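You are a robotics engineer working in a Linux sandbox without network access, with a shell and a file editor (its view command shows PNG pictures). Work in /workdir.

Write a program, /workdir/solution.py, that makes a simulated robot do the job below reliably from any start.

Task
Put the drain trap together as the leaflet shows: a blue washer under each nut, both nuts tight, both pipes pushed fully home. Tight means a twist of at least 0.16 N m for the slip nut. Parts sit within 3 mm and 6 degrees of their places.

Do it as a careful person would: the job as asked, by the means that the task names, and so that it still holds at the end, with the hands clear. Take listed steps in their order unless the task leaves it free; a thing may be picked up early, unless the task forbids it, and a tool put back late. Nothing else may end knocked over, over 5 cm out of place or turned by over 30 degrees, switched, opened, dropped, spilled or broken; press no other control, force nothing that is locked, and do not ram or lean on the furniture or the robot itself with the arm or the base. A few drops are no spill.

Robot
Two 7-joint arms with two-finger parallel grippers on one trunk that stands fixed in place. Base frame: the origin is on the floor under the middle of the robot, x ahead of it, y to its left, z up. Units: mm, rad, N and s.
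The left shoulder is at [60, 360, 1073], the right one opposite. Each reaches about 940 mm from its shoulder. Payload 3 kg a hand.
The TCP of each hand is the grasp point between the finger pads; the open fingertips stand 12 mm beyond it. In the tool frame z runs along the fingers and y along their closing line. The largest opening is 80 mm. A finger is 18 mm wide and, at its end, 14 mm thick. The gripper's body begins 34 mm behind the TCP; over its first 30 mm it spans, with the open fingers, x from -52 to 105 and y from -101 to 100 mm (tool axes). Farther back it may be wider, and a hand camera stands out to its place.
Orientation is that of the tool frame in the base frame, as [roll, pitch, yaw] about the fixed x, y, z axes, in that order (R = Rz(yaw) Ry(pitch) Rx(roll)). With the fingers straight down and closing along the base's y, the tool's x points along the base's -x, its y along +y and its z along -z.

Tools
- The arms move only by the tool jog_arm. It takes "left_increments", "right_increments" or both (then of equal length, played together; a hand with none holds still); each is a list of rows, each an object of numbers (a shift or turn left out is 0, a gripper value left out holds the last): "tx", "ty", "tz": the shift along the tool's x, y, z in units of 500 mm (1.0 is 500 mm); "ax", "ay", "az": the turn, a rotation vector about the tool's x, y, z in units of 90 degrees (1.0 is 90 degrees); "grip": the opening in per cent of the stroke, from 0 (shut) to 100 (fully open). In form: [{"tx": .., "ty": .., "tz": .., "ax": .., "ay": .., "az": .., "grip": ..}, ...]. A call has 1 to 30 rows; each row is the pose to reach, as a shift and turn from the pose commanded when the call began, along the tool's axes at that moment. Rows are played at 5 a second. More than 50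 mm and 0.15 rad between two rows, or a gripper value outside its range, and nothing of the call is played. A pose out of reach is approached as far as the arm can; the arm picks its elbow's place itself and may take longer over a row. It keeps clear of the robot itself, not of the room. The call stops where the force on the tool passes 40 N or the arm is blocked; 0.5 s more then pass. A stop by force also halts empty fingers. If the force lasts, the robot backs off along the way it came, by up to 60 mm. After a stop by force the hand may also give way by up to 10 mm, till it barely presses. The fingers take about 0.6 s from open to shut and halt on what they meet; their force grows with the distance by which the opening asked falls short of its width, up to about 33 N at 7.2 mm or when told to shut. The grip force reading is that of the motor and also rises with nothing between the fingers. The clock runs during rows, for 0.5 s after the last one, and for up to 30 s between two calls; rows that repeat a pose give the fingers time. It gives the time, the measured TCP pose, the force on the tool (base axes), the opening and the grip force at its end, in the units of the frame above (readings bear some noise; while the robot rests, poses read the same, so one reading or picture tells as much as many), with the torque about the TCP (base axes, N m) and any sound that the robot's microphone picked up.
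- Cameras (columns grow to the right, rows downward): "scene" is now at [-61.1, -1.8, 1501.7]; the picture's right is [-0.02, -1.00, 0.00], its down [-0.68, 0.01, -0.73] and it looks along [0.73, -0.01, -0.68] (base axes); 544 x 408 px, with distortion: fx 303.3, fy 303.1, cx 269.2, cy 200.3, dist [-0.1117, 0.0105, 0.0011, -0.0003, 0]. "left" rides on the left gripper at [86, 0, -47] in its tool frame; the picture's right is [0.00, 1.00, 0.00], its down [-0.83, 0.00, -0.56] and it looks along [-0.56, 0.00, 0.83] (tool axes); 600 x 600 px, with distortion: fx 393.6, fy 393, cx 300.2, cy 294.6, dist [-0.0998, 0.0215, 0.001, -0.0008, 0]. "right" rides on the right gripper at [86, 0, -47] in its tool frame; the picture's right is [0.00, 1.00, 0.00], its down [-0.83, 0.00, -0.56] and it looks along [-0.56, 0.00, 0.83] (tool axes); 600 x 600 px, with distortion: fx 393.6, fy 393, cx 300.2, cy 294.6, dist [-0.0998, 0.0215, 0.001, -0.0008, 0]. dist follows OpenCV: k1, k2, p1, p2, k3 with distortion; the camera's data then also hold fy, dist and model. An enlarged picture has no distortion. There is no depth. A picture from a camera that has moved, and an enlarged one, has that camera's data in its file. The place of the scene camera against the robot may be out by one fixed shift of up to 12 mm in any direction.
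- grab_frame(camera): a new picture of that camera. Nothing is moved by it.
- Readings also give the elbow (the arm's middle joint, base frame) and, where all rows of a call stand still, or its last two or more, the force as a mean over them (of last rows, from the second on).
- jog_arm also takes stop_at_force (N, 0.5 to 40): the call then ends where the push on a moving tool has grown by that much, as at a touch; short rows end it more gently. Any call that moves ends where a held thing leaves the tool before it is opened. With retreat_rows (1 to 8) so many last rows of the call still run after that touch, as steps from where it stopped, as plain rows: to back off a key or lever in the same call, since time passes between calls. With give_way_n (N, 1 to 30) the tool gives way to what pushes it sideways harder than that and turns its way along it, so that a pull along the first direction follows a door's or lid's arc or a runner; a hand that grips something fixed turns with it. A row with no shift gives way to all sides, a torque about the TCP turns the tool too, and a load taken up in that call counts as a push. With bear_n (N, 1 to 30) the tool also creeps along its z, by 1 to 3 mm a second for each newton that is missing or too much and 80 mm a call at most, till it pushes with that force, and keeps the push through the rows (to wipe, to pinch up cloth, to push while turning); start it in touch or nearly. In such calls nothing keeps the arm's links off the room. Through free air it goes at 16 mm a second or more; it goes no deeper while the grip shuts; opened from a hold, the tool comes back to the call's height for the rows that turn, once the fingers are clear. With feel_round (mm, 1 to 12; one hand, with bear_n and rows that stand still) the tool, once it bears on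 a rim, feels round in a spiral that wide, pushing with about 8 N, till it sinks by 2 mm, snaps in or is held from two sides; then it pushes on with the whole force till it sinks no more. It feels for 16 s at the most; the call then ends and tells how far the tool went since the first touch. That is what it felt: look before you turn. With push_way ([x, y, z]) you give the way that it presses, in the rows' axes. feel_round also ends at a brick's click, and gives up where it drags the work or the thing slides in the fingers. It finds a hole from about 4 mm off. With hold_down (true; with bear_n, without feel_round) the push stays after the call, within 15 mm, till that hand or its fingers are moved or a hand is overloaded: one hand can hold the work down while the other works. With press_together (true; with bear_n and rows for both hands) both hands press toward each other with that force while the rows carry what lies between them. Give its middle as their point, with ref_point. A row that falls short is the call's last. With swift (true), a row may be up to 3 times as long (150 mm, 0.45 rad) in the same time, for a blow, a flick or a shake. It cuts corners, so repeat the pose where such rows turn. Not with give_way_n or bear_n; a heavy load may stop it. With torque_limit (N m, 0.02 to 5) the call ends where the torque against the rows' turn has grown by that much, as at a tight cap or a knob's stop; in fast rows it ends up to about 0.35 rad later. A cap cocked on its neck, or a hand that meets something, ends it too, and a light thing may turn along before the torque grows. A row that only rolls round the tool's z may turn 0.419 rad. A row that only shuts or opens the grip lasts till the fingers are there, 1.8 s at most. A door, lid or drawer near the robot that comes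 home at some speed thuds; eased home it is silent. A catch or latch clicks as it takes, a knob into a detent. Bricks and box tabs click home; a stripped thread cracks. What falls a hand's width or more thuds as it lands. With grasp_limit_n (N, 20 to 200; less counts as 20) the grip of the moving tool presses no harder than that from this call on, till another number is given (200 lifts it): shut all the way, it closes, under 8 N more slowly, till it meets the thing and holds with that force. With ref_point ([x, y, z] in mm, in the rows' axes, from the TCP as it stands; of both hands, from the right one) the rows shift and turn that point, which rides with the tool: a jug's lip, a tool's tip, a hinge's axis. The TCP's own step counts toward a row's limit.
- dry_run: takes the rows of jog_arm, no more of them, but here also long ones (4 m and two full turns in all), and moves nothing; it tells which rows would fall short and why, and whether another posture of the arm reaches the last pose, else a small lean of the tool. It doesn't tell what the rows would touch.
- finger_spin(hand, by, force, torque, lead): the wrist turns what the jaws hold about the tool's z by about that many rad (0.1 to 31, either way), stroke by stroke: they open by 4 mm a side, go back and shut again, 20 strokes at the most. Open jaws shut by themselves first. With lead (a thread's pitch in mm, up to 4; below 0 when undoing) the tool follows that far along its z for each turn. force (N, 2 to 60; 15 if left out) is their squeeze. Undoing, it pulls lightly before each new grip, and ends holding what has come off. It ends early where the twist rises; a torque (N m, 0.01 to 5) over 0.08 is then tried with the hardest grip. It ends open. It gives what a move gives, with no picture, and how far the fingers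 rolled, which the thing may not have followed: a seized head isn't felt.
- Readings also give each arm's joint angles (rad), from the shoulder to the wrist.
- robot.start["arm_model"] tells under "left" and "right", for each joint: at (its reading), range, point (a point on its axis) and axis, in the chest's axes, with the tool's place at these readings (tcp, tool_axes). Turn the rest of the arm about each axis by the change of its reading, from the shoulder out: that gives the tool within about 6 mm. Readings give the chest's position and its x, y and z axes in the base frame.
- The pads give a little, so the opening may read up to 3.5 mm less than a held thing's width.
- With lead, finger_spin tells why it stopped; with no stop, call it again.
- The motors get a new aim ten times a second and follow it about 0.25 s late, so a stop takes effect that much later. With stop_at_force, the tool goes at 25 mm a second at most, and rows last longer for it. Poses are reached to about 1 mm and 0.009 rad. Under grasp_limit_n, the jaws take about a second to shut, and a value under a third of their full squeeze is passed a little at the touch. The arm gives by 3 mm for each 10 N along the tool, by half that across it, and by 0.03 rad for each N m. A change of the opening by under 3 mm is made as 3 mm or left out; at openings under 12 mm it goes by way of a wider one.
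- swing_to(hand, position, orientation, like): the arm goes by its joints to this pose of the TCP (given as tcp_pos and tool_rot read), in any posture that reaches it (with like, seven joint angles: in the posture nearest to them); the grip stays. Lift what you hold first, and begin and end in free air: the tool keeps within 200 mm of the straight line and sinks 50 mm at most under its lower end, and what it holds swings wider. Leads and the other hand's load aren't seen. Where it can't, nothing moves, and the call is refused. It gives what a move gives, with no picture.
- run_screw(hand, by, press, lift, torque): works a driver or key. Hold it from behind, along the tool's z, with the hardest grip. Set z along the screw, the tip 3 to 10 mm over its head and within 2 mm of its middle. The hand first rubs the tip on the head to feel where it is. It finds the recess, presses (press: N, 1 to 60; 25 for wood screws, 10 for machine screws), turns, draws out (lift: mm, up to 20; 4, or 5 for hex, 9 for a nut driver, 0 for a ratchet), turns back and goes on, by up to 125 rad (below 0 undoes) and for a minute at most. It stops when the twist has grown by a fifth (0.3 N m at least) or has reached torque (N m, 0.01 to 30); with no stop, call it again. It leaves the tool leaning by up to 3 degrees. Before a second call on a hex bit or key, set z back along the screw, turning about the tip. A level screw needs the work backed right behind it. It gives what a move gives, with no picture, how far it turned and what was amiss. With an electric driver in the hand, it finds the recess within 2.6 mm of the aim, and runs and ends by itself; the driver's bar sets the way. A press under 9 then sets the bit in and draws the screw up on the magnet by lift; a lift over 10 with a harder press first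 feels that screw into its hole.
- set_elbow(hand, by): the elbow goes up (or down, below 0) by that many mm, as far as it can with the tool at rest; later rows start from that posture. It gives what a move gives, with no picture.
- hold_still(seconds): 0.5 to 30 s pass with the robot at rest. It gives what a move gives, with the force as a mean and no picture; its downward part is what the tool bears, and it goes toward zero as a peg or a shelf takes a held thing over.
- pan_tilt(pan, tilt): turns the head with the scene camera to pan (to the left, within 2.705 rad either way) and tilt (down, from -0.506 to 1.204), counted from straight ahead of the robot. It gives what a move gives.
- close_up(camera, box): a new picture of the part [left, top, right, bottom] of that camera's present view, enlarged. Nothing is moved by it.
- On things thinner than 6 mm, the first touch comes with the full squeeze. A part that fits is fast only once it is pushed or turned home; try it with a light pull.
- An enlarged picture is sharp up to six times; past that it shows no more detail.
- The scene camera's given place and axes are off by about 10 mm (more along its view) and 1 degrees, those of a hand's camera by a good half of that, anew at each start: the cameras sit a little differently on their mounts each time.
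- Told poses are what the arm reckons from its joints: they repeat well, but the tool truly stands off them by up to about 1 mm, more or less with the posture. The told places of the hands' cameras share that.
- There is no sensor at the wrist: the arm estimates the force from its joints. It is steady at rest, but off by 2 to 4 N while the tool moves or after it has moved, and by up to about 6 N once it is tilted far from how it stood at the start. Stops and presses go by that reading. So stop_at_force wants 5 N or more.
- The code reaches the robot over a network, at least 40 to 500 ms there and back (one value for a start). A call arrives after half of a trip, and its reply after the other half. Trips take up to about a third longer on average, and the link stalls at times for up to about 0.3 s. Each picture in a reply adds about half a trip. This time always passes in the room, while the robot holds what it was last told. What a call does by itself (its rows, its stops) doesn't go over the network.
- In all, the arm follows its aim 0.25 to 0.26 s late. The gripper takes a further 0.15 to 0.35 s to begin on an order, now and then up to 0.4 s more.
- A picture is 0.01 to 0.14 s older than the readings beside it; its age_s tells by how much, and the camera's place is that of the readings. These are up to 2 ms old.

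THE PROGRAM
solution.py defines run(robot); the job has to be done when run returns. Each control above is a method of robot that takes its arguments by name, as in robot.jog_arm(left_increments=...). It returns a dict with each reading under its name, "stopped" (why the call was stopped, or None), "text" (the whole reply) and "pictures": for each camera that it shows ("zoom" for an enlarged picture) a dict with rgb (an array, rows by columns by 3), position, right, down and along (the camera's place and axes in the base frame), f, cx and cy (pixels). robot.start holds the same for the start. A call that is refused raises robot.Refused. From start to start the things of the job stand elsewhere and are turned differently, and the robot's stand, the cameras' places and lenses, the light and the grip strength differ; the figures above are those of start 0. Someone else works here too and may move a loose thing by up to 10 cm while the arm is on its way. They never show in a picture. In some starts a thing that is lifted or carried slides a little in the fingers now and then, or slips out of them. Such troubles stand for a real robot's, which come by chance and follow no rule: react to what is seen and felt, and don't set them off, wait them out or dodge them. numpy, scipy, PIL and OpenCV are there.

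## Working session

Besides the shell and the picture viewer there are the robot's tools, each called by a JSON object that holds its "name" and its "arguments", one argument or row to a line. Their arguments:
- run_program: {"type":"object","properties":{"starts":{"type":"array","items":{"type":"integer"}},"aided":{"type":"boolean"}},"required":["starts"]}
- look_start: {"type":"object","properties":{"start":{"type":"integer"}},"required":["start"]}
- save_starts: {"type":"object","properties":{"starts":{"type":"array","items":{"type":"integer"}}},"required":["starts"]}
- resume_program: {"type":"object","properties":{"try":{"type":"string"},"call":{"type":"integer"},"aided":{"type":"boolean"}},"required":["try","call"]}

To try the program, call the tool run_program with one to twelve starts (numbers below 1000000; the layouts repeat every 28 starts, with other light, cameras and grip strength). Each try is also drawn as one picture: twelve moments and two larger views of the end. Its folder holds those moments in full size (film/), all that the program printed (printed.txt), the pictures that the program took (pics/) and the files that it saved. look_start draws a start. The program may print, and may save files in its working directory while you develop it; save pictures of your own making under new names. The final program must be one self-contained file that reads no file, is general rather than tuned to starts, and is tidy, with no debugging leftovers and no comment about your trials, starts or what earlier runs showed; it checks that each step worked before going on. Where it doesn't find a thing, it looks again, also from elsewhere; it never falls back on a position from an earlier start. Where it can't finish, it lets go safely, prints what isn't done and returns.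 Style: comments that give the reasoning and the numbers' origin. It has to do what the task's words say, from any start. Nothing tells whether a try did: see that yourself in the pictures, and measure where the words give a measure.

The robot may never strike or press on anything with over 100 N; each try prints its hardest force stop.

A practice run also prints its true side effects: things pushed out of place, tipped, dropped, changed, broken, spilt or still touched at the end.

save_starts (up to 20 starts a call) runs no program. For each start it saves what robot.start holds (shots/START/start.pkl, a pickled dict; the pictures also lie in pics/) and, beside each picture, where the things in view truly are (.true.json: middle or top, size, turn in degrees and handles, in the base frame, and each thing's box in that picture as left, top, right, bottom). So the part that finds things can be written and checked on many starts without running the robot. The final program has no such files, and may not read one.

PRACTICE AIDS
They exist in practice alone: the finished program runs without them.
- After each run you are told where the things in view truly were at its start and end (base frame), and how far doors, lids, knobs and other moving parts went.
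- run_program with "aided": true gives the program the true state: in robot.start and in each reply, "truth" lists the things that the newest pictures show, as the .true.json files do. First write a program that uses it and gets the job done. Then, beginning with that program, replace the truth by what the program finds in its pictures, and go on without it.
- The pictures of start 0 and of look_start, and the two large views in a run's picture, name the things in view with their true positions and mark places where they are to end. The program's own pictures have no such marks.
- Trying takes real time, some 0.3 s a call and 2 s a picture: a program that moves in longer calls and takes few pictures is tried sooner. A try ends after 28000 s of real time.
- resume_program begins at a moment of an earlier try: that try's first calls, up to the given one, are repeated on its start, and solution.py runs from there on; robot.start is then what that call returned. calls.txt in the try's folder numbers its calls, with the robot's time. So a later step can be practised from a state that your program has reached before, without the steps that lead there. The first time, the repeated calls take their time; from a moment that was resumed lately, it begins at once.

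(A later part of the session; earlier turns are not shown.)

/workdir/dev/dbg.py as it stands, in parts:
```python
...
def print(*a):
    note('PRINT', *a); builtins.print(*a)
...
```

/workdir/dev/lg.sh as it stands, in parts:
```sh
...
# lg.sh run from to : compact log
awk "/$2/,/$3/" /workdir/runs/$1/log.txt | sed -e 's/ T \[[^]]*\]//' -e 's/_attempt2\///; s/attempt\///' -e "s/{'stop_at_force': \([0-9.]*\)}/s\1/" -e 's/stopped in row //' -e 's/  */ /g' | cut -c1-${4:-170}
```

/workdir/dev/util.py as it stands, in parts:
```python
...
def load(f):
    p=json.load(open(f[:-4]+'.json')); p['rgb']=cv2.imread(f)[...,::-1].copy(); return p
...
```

{"name": "run_program", "arguments": {
  "starts": [2,6,9,10,11,12,13,14,15,18,19,20],
  "aided": true
}}

```text
start 2: the program ran to its end; ended at 661 s after 301 calls; force stops 0; side effects: none; picture: runs/020_start2/film.png
truly, at the start (base frame, mm): slip washer middle [668.0, 175.0, 770.0], turned -90.0 degrees; slip washer middle [668.0, -45.0, 770.0], turned -90.0 degrees; flanged tailpiece middle [839.0, 209.0, 812.0], turned 70.0 degrees; outlet elbow middle [813.0, -135.0, 815.0], turned -90.0 degrees; flange washer middle [879.0, 72.0, 764.0], turned 30.0 degrees; slip nut middle [624.0, 244.0, 768.0], turned 82.0 degrees; slip nut middle [737.0, -113.0, 768.0], turned -88.0 degrees; trap bend middle [793.0, 65.0, 832.0], turned -90.0 degrees; trap board middle [743.0, 65.0, 789.0], turned -90.0 degrees
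truly, at the end (base frame, mm): slip washer middle [793.0, 20.0, 877.0], turned -131.0 degrees; slip washer middle [793.0, 111.0, 907.0], turned -85.0 degrees; flanged tailpiece middle [793.0, 111.0, 930.0], turned 23.0 degrees; outlet elbow middle [793.0, -20.0, 902.0], turned -91.0 degrees; flange washer middle [792.0, 111.0, 982.0], turned 37.0 degrees; slip nut middle [794.0, 20.0, 875.0], turned 50.0 degrees; slip nut middle [793.0, 110.0, 905.0], turned -123.0 degrees
the left hand did not get through: stopped in row 5 (left hand): the held thing left the tool; the commanded pose is now the measured one
the outlet elbow does not sit right at the low mouth
The trap is together.

start 6: the program ran to its end; ended at 512 s after 246 calls; force stops 0; side effects: none; picture: runs/020_start6/film.png
truly, at the start (base frame, mm): slip washer middle [668.0, 25.0, 770.0], turned -90.0 degrees; slip washer middle [668.0, -195.0, 770.0], turned -90.0 degrees; flanged tailpiece middle [767.0, 212.0, 794.0], turned 89.0 degrees; outlet elbow middle [813.0, -285.0, 815.0], turned -90.0 degrees; flange washer middle [885.0, -260.0, 764.0], turned -25.0 degrees; slip nut middle [582.0, -108.0, 763.0], turned -107.0 degrees; slip nut middle [742.0, -299.0, 768.0], turned -23.0 degrees
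truly, at the end (base frame, mm): flanged tailpiece middle [793.0, -39.0, 930.0], turned 70.0 degrees; outlet elbow middle [792.0, -170.0, 903.0], turned -91.0 degrees; flange washer middle [793.0, -39.0, 982.0], turned -28.0 degrees; slip nut middle [794.0, -130.0, 875.0], turned -104.0 degrees; slip nut middle [793.0, -40.0, 905.0], turned 2.0 degrees
no grasp reaches the red washer
The trap is together.

start 9: the program ran to its end; ended at 531 s after 265 calls; force stops 0; side effects: none; picture: runs/020_start9/film.png
truly, at the start (base frame, mm): slip washer middle [668.0, 75.0, 770.0], turned -90.0 degrees; slip washer middle [668.0, -145.0, 770.0], turned -90.0 degrees; flanged tailpiece middle [736.0, 87.0, 812.0], turned -176.0 degrees; outlet elbow middle [813.0, -235.0, 815.0], turned -90.0 degrees; flange washer middle [695.0, -11.0, 764.0], turned -169.0 degrees; slip nut middle [600.0, 114.0, 768.0], turned -178.0 degrees; slip nut middle [744.0, -197.0, 768.0], turned 14.0 degrees; trap bend middle [793.0, -35.0, 832.0], turned -90.0 degrees; trap board middle [743.0, -35.0, 789.0], turned -90.0 degrees
truly, at the end (base frame, mm): slip washer middle [793.0, 10.0, 907.0], turned -90.0 degrees; slip washer middle [794.0, -80.0, 877.0], turned -81.0 degrees; flanged tailpiece middle [794.0, 10.0, 930.0], turned 179.0 degrees; outlet elbow middle [794.0, -120.0, 902.0], turned -90.0 degrees; flange washer middle [794.0, 10.0, 982.0], turned -164.0 degrees; slip nut middle [793.0, -80.0, 875.0], turned -169.0 degrees; slip nut middle [793.0, 10.0, 905.0], turned 23.0 degrees
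the left hand did not get through: stopped in row 4 (left hand): the held thing left the tool; the commanded pose is now the measured one
The trap is together.

start 10: the program ran to its end; ended at 730 s after 301 calls; force stops 0; side effects: none; picture: runs/020_start10/film.png
truly, at the start (base frame, mm): slip washer middle [668.0, 125.0, 770.0], turned -90.0 degrees; slip washer middle [668.0, -95.0, 770.0], turned -90.0 degrees; flanged tailpiece middle [796.0, 343.0, 761.0], turned 169.0 degrees; outlet elbow middle [813.0, -185.0, 815.0], turned -90.0 degrees; flange washer middle [602.0, -186.0, 764.0], turned -23.0 degrees; slip nut middle [584.0, 130.0, 764.0], turned -87.0 degrees; slip nut middle [678.0, -195.0, 768.0], turned -90.0 degrees; trap bend middle [793.0, 15.0, 832.0], turned -90.0 degrees; trap board middle [743.0, 15.0, 789.0], turned -90.0 degrees
truly, at the end (base frame, mm): slip washer middle [793.0, 60.0, 907.0], turned -90.0 degrees; slip washer middle [793.0, -31.0, 877.0], turned -85.0 degrees; flanged tailpiece middle [796.0, 343.0, 761.0], turned 169.0 degrees; outlet elbow middle [813.0, -185.0, 815.0], turned -90.0 degrees; flange washer middle [602.0, -186.0, 764.0], turned -23.0 degrees; slip nut middle [793.0, -30.0, 875.0], turned -94.0 degrees; slip nut middle [765.0, -178.0, 768.0], turned -90.0 degrees
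the slip nut is no longer where it was seen
no grasp reaches the slip nut
no grasp reaches the slip nut
no grasp reaches the slip nut
no grasp reaches the slip nut
no grasp reaches the slip nut
no grasp reaches the slip nut
no grasp reaches the slip nut
Giving up: 7 attempts failed
Not done: fit the slip nut at the high mouth
Not done: tighten the slip nut at the high mouth
Not done: fit the tailpiece at the high mouth
Not done: fit the outlet elbow at the low mouth
Not done: fit the red washer at the high mouth
Not done: align the outlet elbow at the low mouth

start 11: the program ran to its end; ended at 546 s after 248 calls; force stops 0; side effects: none; picture: runs/020_start11/film.png
truly, at the start (base frame, mm): slip washer middle [668.0, 125.0, 770.0], turned -90.0 degrees; slip washer middle [668.0, -95.0, 770.0], turned -90.0 degrees; flanged tailpiece middle [841.0, 159.0, 812.0], turned -62.0 degrees; outlet elbow middle [813.0, -185.0, 815.0], turned -90.0 degrees; flange washer middle [666.0, 54.0, 764.0], turned -169.0 degrees; slip nut middle [594.0, 232.0, 768.0], turned 64.0 degrees; slip nut middle [684.0, -208.0, 768.0], turned 156.0 degrees; trap bend middle [793.0, 15.0, 832.0], turned -90.0 degrees
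truly, at the end (base frame, mm): slip washer middle [793.0, 60.0, 907.0], turned -68.0 degrees; slip washer middle [793.0, -30.0, 877.0], turned -88.0 degrees; flanged tailpiece middle [794.0, 61.0, 930.0], turned -24.0 degrees; outlet elbow middle [793.0, -70.0, 902.0], turned -90.0 degrees; flange washer middle [794.0, 61.0, 982.0], turned -158.0 degrees; slip nut middle [793.0, -30.0, 875.0], turned 57.0 degrees; slip nut middle [793.0, 60.0, 905.0], turned 175.0 degrees
The trap is together.

start 12: the program ran to its end; ended at 507 s after 242 calls; force stops 0; side effects: none; picture: runs/020_start12/film.png
truly, at the start (base frame, mm): slip washer middle [668.0, 75.0, 770.0], turned -90.0 degrees; slip washer middle [668.0, -145.0, 770.0], turned -90.0 degrees; flanged tailpiece middle [836.0, 245.0, 794.0], turned -28.0 degrees; outlet elbow middle [813.0, -235.0, 815.0], turned -90.0 degrees; flange washer middle [687.0, -18.0, 764.0], turned 169.0 degrees; slip nut middle [678.0, 175.0, 768.0], turned -90.0 degrees; slip nut middle [738.0, -156.0, 768.0], turned -98.0 degrees; trap bend middle [793.0, -35.0, 832.0], turned -90.0 degrees; trap board middle [743.0, -35.0, 789.0], turned -90.0 degrees
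truly, at the end (base frame, mm): slip washer middle [794.0, -81.0, 877.0], turned -106.0 degrees; slip washer middle [794.0, 10.0, 907.0], turned -82.0 degrees; flanged tailpiece middle [794.0, 10.0, 930.0], turned -48.0 degrees; outlet elbow middle [793.0, -121.0, 902.0], turned -90.0 degrees; flange washer middle [793.0, 11.0, 982.0], turned 168.0 degrees; slip nut middle [793.0, -80.0, 875.0], turned -97.0 degrees; slip nut middle [793.0, 10.0, 905.0], turned -75.0 degrees
The trap is together.

start 13: the program ran to its end; ended at 489 s after 249 calls; force stops 0; side effects: none; picture: runs/020_start13/film.png
truly, at the start (base frame, mm): slip washer middle [668.0, 175.0, 770.0], turned -90.0 degrees; slip washer middle [668.0, -45.0, 770.0], turned -90.0 degrees; flanged tailpiece middle [715.0, 314.0, 812.0], turned -139.0 degrees; outlet elbow middle [813.0, -135.0, 815.0], turned -90.0 degrees; flange washer middle [697.0, 83.0, 764.0], turned 76.0 degrees; slip nut middle [599.0, 187.0, 768.0], turned -96.0 degrees; slip nut middle [739.0, -159.0, 768.0], turned 151.0 degrees; trap bend middle [793.0, 65.0, 832.0], turned -90.0 degrees
truly, at the end (base frame, mm): slip washer middle [792.0, 20.0, 877.0], turned -125.0 degrees; slip washer middle [794.0, 110.0, 907.0], turned -79.0 degrees; flanged tailpiece middle [793.0, 110.0, 930.0], turned -151.0 degrees; outlet elbow middle [793.0, -20.0, 902.0], turned -90.0 degrees; flange washer middle [793.0, 110.0, 982.0], turned 55.0 degrees; slip nut middle [793.0, 20.0, 875.0], turned -128.0 degrees; slip nut middle [793.0, 110.0, 905.0], turned 143.0 degrees
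The trap is together.

start 14: the program ran to its end; ended at 507 s after 250 calls; force stops 0; side effects: none; picture: runs/020_start14/film.png
truly, at the start (base frame, mm): slip washer middle [668.0, 125.0, 770.0], turned -90.0 degrees; slip washer middle [668.0, -95.0, 770.0], turned -90.0 degrees; flanged tailpiece middle [771.0, 152.0, 812.0], turned 60.0 degrees; outlet elbow middle [813.0, -185.0, 815.0], turned -90.0 degrees; flange washer middle [666.0, 60.0, 764.0], turned -172.0 degrees; slip nut middle [678.0, 225.0, 768.0], turned -90.0 degrees; slip nut middle [730.0, -202.0, 768.0], turned -111.0 degrees
truly, at the end (base frame, mm): slip washer middle [794.0, 61.0, 907.0], turned -68.0 degrees; slip washer middle [793.0, -30.0, 877.0], turned -96.0 degrees; flanged tailpiece middle [793.0, 60.0, 930.0], turned 67.0 degrees; outlet elbow middle [793.0, -70.0, 902.0], turned -90.0 degrees; flange washer middle [793.0, 60.0, 982.0], turned -161.0 degrees; slip nut middle [793.0, 60.0, 905.0], turned -97.0 degrees; slip nut middle [793.0, -30.0, 875.0], turned -84.0 degrees
The trap is together.

start 15: the program ran to its end; ended at 485 s after 246 calls; force stops 0; side effects: none; picture: runs/020_start15/film.png
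truly, at the start (base frame, mm): slip washer middle [668.0, 125.0, 770.0], turned -90.0 degrees; slip washer middle [668.0, -95.0, 770.0], turned -90.0 degrees; flanged tailpiece middle [766.0, 303.0, 794.0], turned -79.0 degrees; outlet elbow middle [813.0, -185.0, 815.0], turned -90.0 degrees; flange washer middle [621.0, -14.0, 764.0], turned 72.0 degrees; slip nut middle [654.0, 210.0, 768.0], turned 27.0 degrees; slip nut middle [712.0, -198.0, 768.0], turned 167.0 degrees; trap bend middle [793.0, 15.0, 832.0], turned -90.0 degrees; trap board middle [743.0, 15.0, 789.0], turned -90.0 degrees
truly, at the end (base frame, mm): slip washer middle [794.0, 60.0, 907.0], turned -90.0 degrees; slip washer middle [793.0, -30.0, 877.0], turned -91.0 degrees; flanged tailpiece middle [793.0, 60.0, 930.0], turned -99.0 degrees; outlet elbow middle [793.0, -71.0, 902.0], turned -90.0 degrees; flange washer middle [793.0, 60.0, 982.0], turned 88.0 degrees; slip nut middle [793.0, 60.0, 905.0], turned 23.0 degrees; slip nut middle [793.0, -30.0, 875.0], turned -162.0 degrees
The trap is together.

start 18: the program ran to its end; ended at 516 s after 254 calls; force stops 0; side effects: none; picture: runs/020_start18/film.png
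truly, at the start (base frame, mm): slip washer middle [668.0, 175.0, 770.0], turned -90.0 degrees; slip washer middle [668.0, -45.0, 770.0], turned -90.0 degrees; flanged tailpiece middle [753.0, 178.0, 812.0], turned 91.0 degrees; outlet elbow middle [813.0, -135.0, 815.0], turned -90.0 degrees; flange washer middle [600.0, 101.0, 764.0], turned 121.0 degrees; slip nut middle [632.0, 268.0, 768.0], turned -119.0 degrees; slip nut middle [723.0, -122.0, 768.0], turned -116.0 degrees; trap bend middle [793.0, 65.0, 832.0], turned -90.0 degrees; trap board middle [743.0, 65.0, 789.0], turned -90.0 degrees
truly, at the end (base frame, mm): slip washer middle [794.0, 110.0, 907.0], turned -77.0 degrees; slip washer middle [792.0, 20.0, 877.0], turned -106.0 degrees; flanged tailpiece middle [794.0, 110.0, 930.0], turned 91.0 degrees; outlet elbow middle [793.0, -20.0, 902.0], turned -90.0 degrees; flange washer middle [794.0, 110.0, 982.0], turned 125.0 degrees; slip nut middle [793.0, 20.0, 875.0], turned -163.0 degrees; slip nut middle [793.0, 110.0, 905.0], turned -119.0 degrees
The trap is together.

start 19: the program ran to its end; ended at 484 s after 225 calls; force stops 0; side effects: none; picture: runs/020_start19/film.png
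truly, at the start (base frame, mm): slip washer middle [668.0, 225.0, 770.0], turned -90.0 degrees; slip washer middle [668.0, 5.0, 770.0], turned -90.0 degrees; flanged tailpiece middle [819.0, 406.0, 794.0], turned 122.0 degrees; outlet elbow middle [813.0, -85.0, 815.0], turned -90.0 degrees; flange washer middle [640.0, 118.0, 764.0], turned -94.0 degrees; slip nut middle [678.0, 325.0, 768.0], turned -90.0 degrees; slip nut middle [719.0, -105.0, 768.0], turned -63.0 degrees; trap bend middle [793.0, 115.0, 832.0], turned -90.0 degrees; trap board middle [743.0, 115.0, 789.0], turned -90.0 degrees
truly, at the end (base frame, mm): slip washer middle [794.0, 160.0, 907.0], turned -102.0 degrees; slip washer middle [793.0, 70.0, 877.0], turned -104.0 degrees; flanged tailpiece middle [794.0, 160.0, 930.0], turned 102.0 degrees; outlet elbow middle [793.0, 30.0, 902.0], turned -90.0 degrees; flange washer middle [794.0, 160.0, 982.0], turned -93.0 degrees; slip nut middle [793.0, 70.0, 875.0], turned -142.0 degrees; slip nut middle [793.0, 160.0, 905.0], turned -52.0 degrees
The trap is together.

start 20: the program ran to its end; ended at 494 s after 228 calls; force stops 0; side effects: none; picture: runs/020_start20/film.png
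truly, at the start (base frame, mm): slip washer middle [668.0, 25.0, 770.0], turned -90.0 degrees; slip washer middle [668.0, -195.0, 770.0], turned -90.0 degrees; flanged tailpiece middle [722.0, 203.0, 794.0], turned -166.0 degrees; outlet elbow middle [813.0, -285.0, 815.0], turned -90.0 degrees; flange washer middle [628.0, -96.0, 764.0], turned -80.0 degrees; slip nut middle [619.0, 105.0, 768.0], turned 104.0 degrees; slip nut middle [732.0, -274.0, 768.0], turned 9.0 degrees; trap bend middle [793.0, -85.0, 832.0], turned -90.0 degrees; trap board middle [743.0, -85.0, 789.0], turned -90.0 degrees
truly, at the end (base frame, mm): slip washer middle [793.0, -130.0, 877.0], turned -90.0 degrees; slip washer middle [794.0, -39.0, 907.0], turned -84.0 degrees; flanged tailpiece middle [794.0, -39.0, 930.0], turned 178.0 degrees; outlet elbow middle [793.0, -170.0, 902.0], turned -90.0 degrees; flange washer middle [794.0, -39.0, 982.0], turned -84.0 degrees; slip nut middle [793.0, -130.0, 875.0], turned 106.0 degrees; slip nut middle [793.0, -40.0, 905.0], turned 21.0 degrees
The trap is together.
```

```bash
cd /workdir/dev; for s in 2 9; do grep -B7 -A3 "PRINT.*held thing" ../runs/020_start$s/log.txt | sed -e 's/ T \[[^]]*\]//' | cut -c1-250; echo; done; grep -B22 -A30 "PRINT.*elbow does not sit" ../runs/020_start2/log.txt | grep -v "TRUE slip" | sed -e 's/ T \[[^]]*\]//' -e 's/ E \[[^]]*\]//' | cut -c1-170; grep -h "cannot follow" ../runs/020_start6/log.txt | cut -c1-330 | sed -n '1p;10p;$p'; grep -c "cannot follow" ../runs/020_start*/log.txt
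```

```text
  134 290.0 attempt/fit/pick/grip l  [735.5, -114.4, 776.1] y6.2 t19.6 F [1.2, 3.5, 1.5] E [325.0, 169.8, 1099.2] o 58.8 33.9  
  135 291.7 fit/pick/rise/move l  [735.9, -113.9, 826.0] y6.2 t19.6 F [-0.2, 2.6, -0.8] E [320.9, 174.1, 1136.1] o 58.8 34.6  
      TRUE slip nut [737.0, -113.0, 818.0] yaw -88.0 tilt 0 [808.0, 827.0]
    fit 44 view 34 slip_nut [ 736.95 -113.75  808.15] d [-0.03  0.08 -0.2 ] axis [-0.09  0.03] yaw 6.2 share 0.97
    fit 45 view 34 slip_nut [ 736.95 -113.75  808.15] d [-0.03  0.08 -0.2 ] axis [-0.09  0.03] yaw 6.2 share 0.97
  137 294.1 fit/lower/travel/move l  [743.8, -83.7, 896.8] y2.5 t19.5 F [-1.3, 3.6, -0.5] E [316.1, 198.0, 1194.0] o 46.0 0.0 STOP stopped in row 5 (left hand): the held thing left the tool; the commanded pose is now the measured one 
      TRUE slip nut [738.0, -113.0, 768.0] yaw -99.0 tilt 0 [758.0, 777.0]
PRINT the left hand did not get through: stopped in row 5 (left hand): the held thing left the tool; the commanded pose is now the measured one
  138 295.2 _attempt2/attempt/let_go/grip l  [743.7, -84.0, 896.9] y2.4 t19.5 F [-1.4, 3.8, -0.6] E [316.1, 198.0, 1194.0] o 56.1 0.0  
  139 297.0 attempt/let_go/rise/move l  [743.5, -84.1, 946.7] y2.5 t19.5 F [-1.9, 2.9, 2.4] E [308.9, 201.9, 1213.9] o 56.1 0.0  
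  140 301.7 attempt/survey/travel/move l  [623.1, 264.1, 1139.6] y-15.1 t0.2 F [-1.2, 1.3, -1.9] E [152.2, 345.8, 1385.9] o 80.0 0.3  

  225 461.9 attempt/fit/pick/grip l  [693.1, -10.5, 776.8] y-29.4 t14.9 F [-0.1, -1.2, 1.4] E [340.9, 255.0, 1202.9] o 42.8 33.8  
  226 463.4 fit/pick/rise/move l  [692.6, -10.5, 826.2] y-29.4 t14.9 F [-2.6, 0.0, 1.4] E [327.9, 263.9, 1233.0] o 42.8 33.7  
      TRUE flange washer [695.0, -11.0, 814.0] yaw -169.0 tilt 0 [807.0, 820.0]
    fit 86 view 58 red_washer [694.1  -11.38 806.44] d [ 0.17 -0.25 -0.29] axis [-0.16  0.07] yaw 10.8 share 0.71
    fit 87 view 58 red_washer [694.22 -11.44 806.39] d [ 0.29 -0.3  -0.34] axis [-0.23  0.13] yaw 10.8 share 0.71
  228 465.5 fit/lower/travel/move l  [692.7, -9.9, 903.5] y-29.4 t14.9 F [-2.4, -1.2, -0.7] E [305.0, 275.0, 1271.1] o 30.0 0.0 STOP stopped in row 4 (left hand): the held thing left the tool; the commanded pose is now the measured one 
      TRUE flange washer [696.0, -11.0, 764.0] yaw -157.0 tilt 0 [758.0, 771.0]
PRINT the left hand did not get through: stopped in row 4 (left hand): the held thing left the tool; the commanded pose is now the measured one
  229 466.7 _attempt2/attempt/let_go/grip l  [692.3, -9.8, 903.8] y-29.4 t15.0 F [-0.1, -0.7, -0.2] E [305.1, 275.0, 1272.0] o 40.0 0.1  
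  230 468.3 attempt/let_go/rise/move l  [692.8, -10.2, 954.0] y-29.4 t15.0 F [-0.1, 0.5, -2.9] E [289.9, 280.9, 1291.0] o 40.0 0.1  
  231 471.9 attempt/survey/travel/move l  [621.3, 165.1, 1137.7] y-15.2 t0.1 F [0.1, -0.3, -0.1] E [172.0, 332.0, 1378.0] o 80.0 0.1  

    fit 85 view 61 outlet_elbow [793.19  19.81 924.92] d [-0.4  -0.18 -0.02] axis [0.24 0.23] yaw -90.3 share 0.95
    fit 86 view 61 outlet_elbow [793.19  19.81 924.92] d [-0.4  -0.18 -0.02] axis [0.24 0.23] yaw -90.3 share 0.95
    fit 87 view 61 mouth+blue_washer+slip_nut [793.28  20.75 875.77] d [ 0.6   0.11 -0.16] axis [0. 0.] yaw -0.1 share 0.64
  241 560.6 attempt/fit/lower/move r  [792.4, -40.6, 1004.8] y90.8 t17.9 F [0.9, -2.1, 1.1] o 36.1 34.5  
      TRUE outlet elbow [793.0, -18.0, 962.0] yaw -90.0 tilt 0 [904.0, 1020.0]
    fit 88 view 62 outlet_elbow [792.94  20.71 903.98] d [-0.05  0.39  0.26] axis [0.29 0.03] yaw -90.4 share 0.87
    fit 89 view 62 outlet_elbow [792.94  20.71 903.98] d [-0.05  0.39  0.26] axis [0.29 0.03] yaw -90.4 share 0.87
    fit 90 view 62 mouth+blue_washer+slip_nut [792.88  20.33 876.48] d [-0.39 -0.42  0.71] axis [0. 0.] yaw -0.1 share 0.57
  243 562.8 attempt/fit/lower/move r  [792.3, -40.6, 990.2] y90.8 t18.0 F [0.0, -1.7, 1.1] o 36.1 33.6  
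      TRUE outlet elbow [793.0, -18.0, 947.0] yaw -90.0 tilt 0 [889.0, 1006.0]
      TRUE outlet elbow [793.0, -18.0, 948.0] yaw -90.0 tilt 0 [889.0, 1006.0]
    fit 91 view 63 outlet_elbow [793.08  20.04 888.99] d [ 0.02 -0.67 -0.39] axis [0.14 0.36] yaw -90.4 share 0.94
    fit 92 view 63 outlet_elbow [793.08  20.04 888.99] d [ 0.02 -0.67 -0.39] axis [0.14 0.36] yaw -90.4 share 0.94
  245 564.7 attempt/fit/lower/move r  [792.3, -40.8, 987.9] y90.8 t18.3 F [0.6, -2.1, 0.5] o 36.1 34.1  
      TRUE outlet elbow [793.0, -18.0, 945.0] yaw -90.0 tilt 1 [887.0, 1004.0]
  246 570.7 attempt/fit/lower/feel r {'stop_at_force': 11.0} [792.8, -41.1, 945.8] y90.8 t18.4 F [-0.8, -3.8, 2.6] o 36.3 34.2 STOP stopped in row 27 (right hand): the fo
      TRUE outlet elbow [793.0, -18.0, 903.0] yaw -90.0 tilt 1 [844.0, 963.0]
  247 572.1 attempt/fit/release/grip r  [791.7, -39.8, 944.6] y90.8 t18.4 F [0.3, -3.0, -1.2] o 70.3 0.1  
      TRUE outlet elbow [793.0, -20.0, 902.0] yaw -90.0 tilt 4 [840.0, 964.0]
  248 573.8 fit/release/rise/move r  [783.7, -40.3, 994.3] y90.8 t18.4 F [-0.5, -2.5, -0.5] o 70.3 0.0  
    fit 93 view 64 outlet_elbow [786.06  19.76 845.94] d [-7.38 -0.79  0.75] axis [ 3.78 -2.41] yaw -90.5 share 0.84
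SEAT False outlet elbow low [ 0.58 -6.83 -0.13] tilt 4.5
PRINT the outlet elbow does not sit right at the low mouth
SEAT False outlet elbow low [ 0.58 -6.83 -0.13] tilt 4.5
  251 576.9 fit/pick/travel/move r  [786.8, -44.8, 993.5] y90.3 t18.4 F [0.7, -1.4, -0.5] o 54.4 0.0  
    fit 94 view 65 outlet_elbow [785.07  19.46 846.26] d [-0.99 -0.29  0.31] axis [ 4.58 -2.37] yaw -90.6 share 0.78
  253 578.8 attempt/fit/pick/move r  [789.6, -45.2, 963.4] y90.1 t18.0 F [-0.4, -2.1, 0.1] o 54.4 0.0  
    fit 95 view 66 outlet_elbow [785.23  22.73 847.47] d [0.16 3.27 1.22] axis [ 4.25 -4.07] yaw -90.2 share 0.93
  255 581.2 attempt/fit/pick/feel r {'stop_at_force': 7.0} [791.8, -45.2, 943.3] y90.1 t19.6 F [-0.8, -3.4, 1.5] o 54.4 0.0  
  256 582.7 attempt/fit/pick/grip r  [791.8, -45.2, 943.3] y90.6 t19.6 F [-1.2, -2.7, 0.4] o 36.8 33.7  
  257 584.4 fit/pick/rise/move r  [786.7, -45.3, 992.4] y90.6 t19.6 F [-0.3, -2.4, -2.0] o 36.5 34.2  
      TRUE outlet elbow [787.0, -20.0, 951.0] yaw -90.0 tilt 4 [889.0, 1013.0]
    fit 96 view 67 outlet_elbow [788.08  22.27 896.07] d [ 8.18 -0.35 -0.52] axis [-0.53 -3.88] yaw -90.1 share 0.84
    fit 97 view 67 outlet_elbow [788.08  22.27 896.07] d [ 8.18 -0.35 -0.52] axis [-0.53 -3.88] yaw -90.1 share 0.84
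  259 587.5 fit/lower/travel/move r  [792.1, -40.7, 1025.3] y90.8 t15.7 F [-1.4, -3.9, -2.2] o 36.5 34.6  
      TRUE outlet elbow [793.0, -19.0, 983.0] yaw -90.0 tilt 0 [925.0, 1041.0]
    fit 98 view 68 outlet_elbow [792.84  19.98 924.52] d [-0.1   0.02  0.06] axis [-0.22  0.11] yaw -90.0 share 0.90
    fit 99 view 68 outlet_elbow [792.84  19.98 924.52] d [-0.1   0.02  0.06] axis [-0.22  0.11] yaw -90.0 share 0.90
    fit 100 view 68 mouth+blue_washer+slip_nut [792.95  20.5  876.32] d [ 0.06  0.17 -0.16] axis [0. 0.] yaw -0.1 share 0.63
  261 590.0 attempt/fit/lower/move r  [792.7, -40.6, 1005.5] y90.8 t15.7 F [-0.6, -2.9, 0.8] o 36.5 33.9  
      TRUE outlet elbow [793.0, -18.0, 963.0] yaw -90.0 tilt 0 [905.0, 1021.0]
    fit 101 view 69 outlet_elbow [793.45  20.08 904.74] d [0.01 0.   0.02] axis [-0.24  0.1 ] yaw -90.0 share 0.87
    fit 102 view 69 outlet_elbow [793.45  20.08 904.74] d [0.01 0.   0.02] axis [-0.24  0.1 ] yaw -90.0 share 0.87
    fit 103 view 69 mouth+blue_washer+slip_nut [793.15  20.88 875.95] d [ 0.2   0.38 -0.36] axis [0. 0.] yaw -0.1 share 0.59
  263 592.3 attempt/fit/lower/move r  [792.5, -40.4, 989.2] y90.8 t15.7 F [1.0, -1.9, 0.6] o 36.8 33.9  
    fit 104 view 70 outlet_elbow [793.13  19.91 888.15] d [-0.12 -0.37 -0.29] axis [-0.2   0.31] yaw -89.9 share 0.93
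    fit 105 view 70 outlet_elbow [793.15  19.97 888.18] d [-0.11 -0.31 -0.26] axis [-0.21  0.28] yaw -89.9 share 0.92
  265 594.1 attempt/fit/lower/move r  [792.6, -40.4, 987.4] y90.8 t15.7 F [0.5, -1.6, 0.1] o 36.8 33.9  
      TRUE outlet elbow [793.0, -18.0, 945.0] yaw -90.0 tilt 0 [887.0, 1003.0]
  266 600.1 attempt/fit/lower/feel r {'stop_at_force': 11.0} [794.0, -40.5, 945.8] y90.9 t15.9 F [-1.1, -3.4, 1.3] o 36.5 33.7 STOP stopped in row 26 (right hand): the fo
      TRUE outlet elbow [794.0, -18.0, 903.0] yaw -90.0 tilt 1 [844.0, 962.0]
  267 601.4 attempt/fit/release/grip r  [792.7, -39.7, 944.6] y90.9 t15.9 F [-0.9, -2.6, 0.3] o 69.5 0.1  
      TRUE outlet elbow [794.0, -20.0, 902.0] yaw -90.0 tilt 4 [840.0, 964.0]
../runs/020_start10/log.txt:0
../runs/020_start11/log.txt:0
../runs/020_start12/log.txt:0
../runs/020_start13/log.txt:0
../runs/020_start14/log.txt:0
../runs/020_start15/log.txt:0
../runs/020_start18/log.txt:0
../runs/020_start19/log.txt:0
../runs/020_start2/log.txt:0
../runs/020_start20/log.txt:0
../runs/020_start6/log.txt:0
../runs/020_start9/log.txt:0
```

```bash
cd /workdir/dev; python3 - <<'E'
import pickle,numpy as np
np.set_printoptions(precision=3,suppress=True,linewidth=200)
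s=pickle.load(open('../shots/0/start.pkl','rb'))
for h in ('left','right'):
    m=s['arm_model'][h]
    for k in m: print(h,k,np.array(m[k]).tolist())
print(s.keys())
E
grep -h "out of reach" ../runs/019_start9/log.txt | cut -c1-600 | head -3
```

```text
left at [0.04416, -0.00576, 0.0576, 2.02057, 0.00017, 1.12696, 0.10193]
left range [[-2.86234, 2.86234], [-1.72788, 1.72788], [-2.86234, 2.86234], [0.10472, 3.03687], [-2.86234, 2.86234], [-0.57596, 3.12414], [-3.64774, 2.07694]]
left point [[60.0, 360.0, 0.0], [60.0, 360.0, 0.0], [58.2, 360.1, 316.0], [140.2, 351.7, 316.5], [520.5, 312.9, 226.1], [520.5, 312.9, 226.1], [608.0, 304.0, 119.1]]
left axis [[0.0, 0.0, -1.0], [0.0441, 0.999, 0.0], [0.0058, -0.0003, -1.0], [0.1015, 0.9948, 0.0003], [-0.8984, 0.0915, 0.4294], [0.1015, 0.9948, 0.0002], [0.0, -0.0002, 1.0]]
left slides [False, False, False, False, False, False, False]
left tcp [608.0, 304.1, 19.1]
left tool_axes [[-1.0, -0.0003, 0.0], [-0.0003, 1.0, 0.0002], [0.0, 0.0002, -1.0]]
right at [0.30212, -0.23422, 0.13003, 2.2801, 0.03368, 1.09275, 0.41347]
right range [[-2.86234, 2.86234], [-1.72788, 1.72788], [-2.86234, 2.86234], [0.10472, 3.03687], [-2.86234, 2.86234], [-0.57596, 3.12414], [-3.64774, 2.07694]]
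right point [[60.0, -360.0, 0.0], [60.0, -360.0, 0.0], [-10.0, -381.8, 307.4], [62.8, -347.9, 326.4], [408.8, -193.3, 223.4], [408.8, -193.3, 223.4], [489.5, -157.9, 116.5]]
right axis [[0.0, 0.0, 1.0], [-0.2975, 0.9547, 0.0], [-0.2216, -0.0691, 0.9727], [-0.4154, 0.9092, -0.0301], [0.8138, 0.3566, -0.4589], [-0.4014, 0.9159, -0.0002], [0.0012, 0.0003, -1.0]]
right slides [False, False, False, False, False, False, False]
right tcp [489.6, -157.9, 16.5]
right tool_axes [[-1.0, 0.0004, -0.0012], [0.0004, 1.0, 0.0003], [0.0012, 0.0003, -1.0]]
dict_keys(['stopped', 'text', 'time', 'left_tcp_pos', 'left_tool_rot', 'left_wrist_force', 'left_wrist_torque', 'left_opening', 'left_gripper_force', 'left_joint angles', 'left_elbow', 'right_tcp_pos', 'right_tool_rot', 'right_wrist_force', 'right_wrist_torque', 'right_opening', 'right_gripper_force', 'right_joint angles', 'right_elbow', 'chest position', 'chest axes', 'head pan, tilt', 'pictures', 'arm_model'])
  258 522.1 attempt/fit/lower/move r  [790.8, 6.7, 1038.0] y30.4 t80.9 F [-0.2, -1.8, 0.8] T [0.15, -0.37, -0.04] E [215.0, -115.1, 1223.0] o 36.8 33.7  ['right hand out of reach, approached as far as the arm can: row 2 (row 2: joint 5 at its end (1 is at the shoulder); short by 9.0 mm and 0.017 rad)']
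  402 844.1 attempt/fit/lower/move r  [789.3, 7.8, 1027.2] y29.9 t79.9 F [0.0, -1.6, 2.3] T [0.16, -0.09, 0.04] E [210.0, -103.0, 1208.3] o 36.8 34.0  ['right hand out of reach, approached as far as the arm can: row 2 (row 2: joint 5 at its end (1 is at the shoulder); short by 4.0 mm and 0.0 rad)']
```

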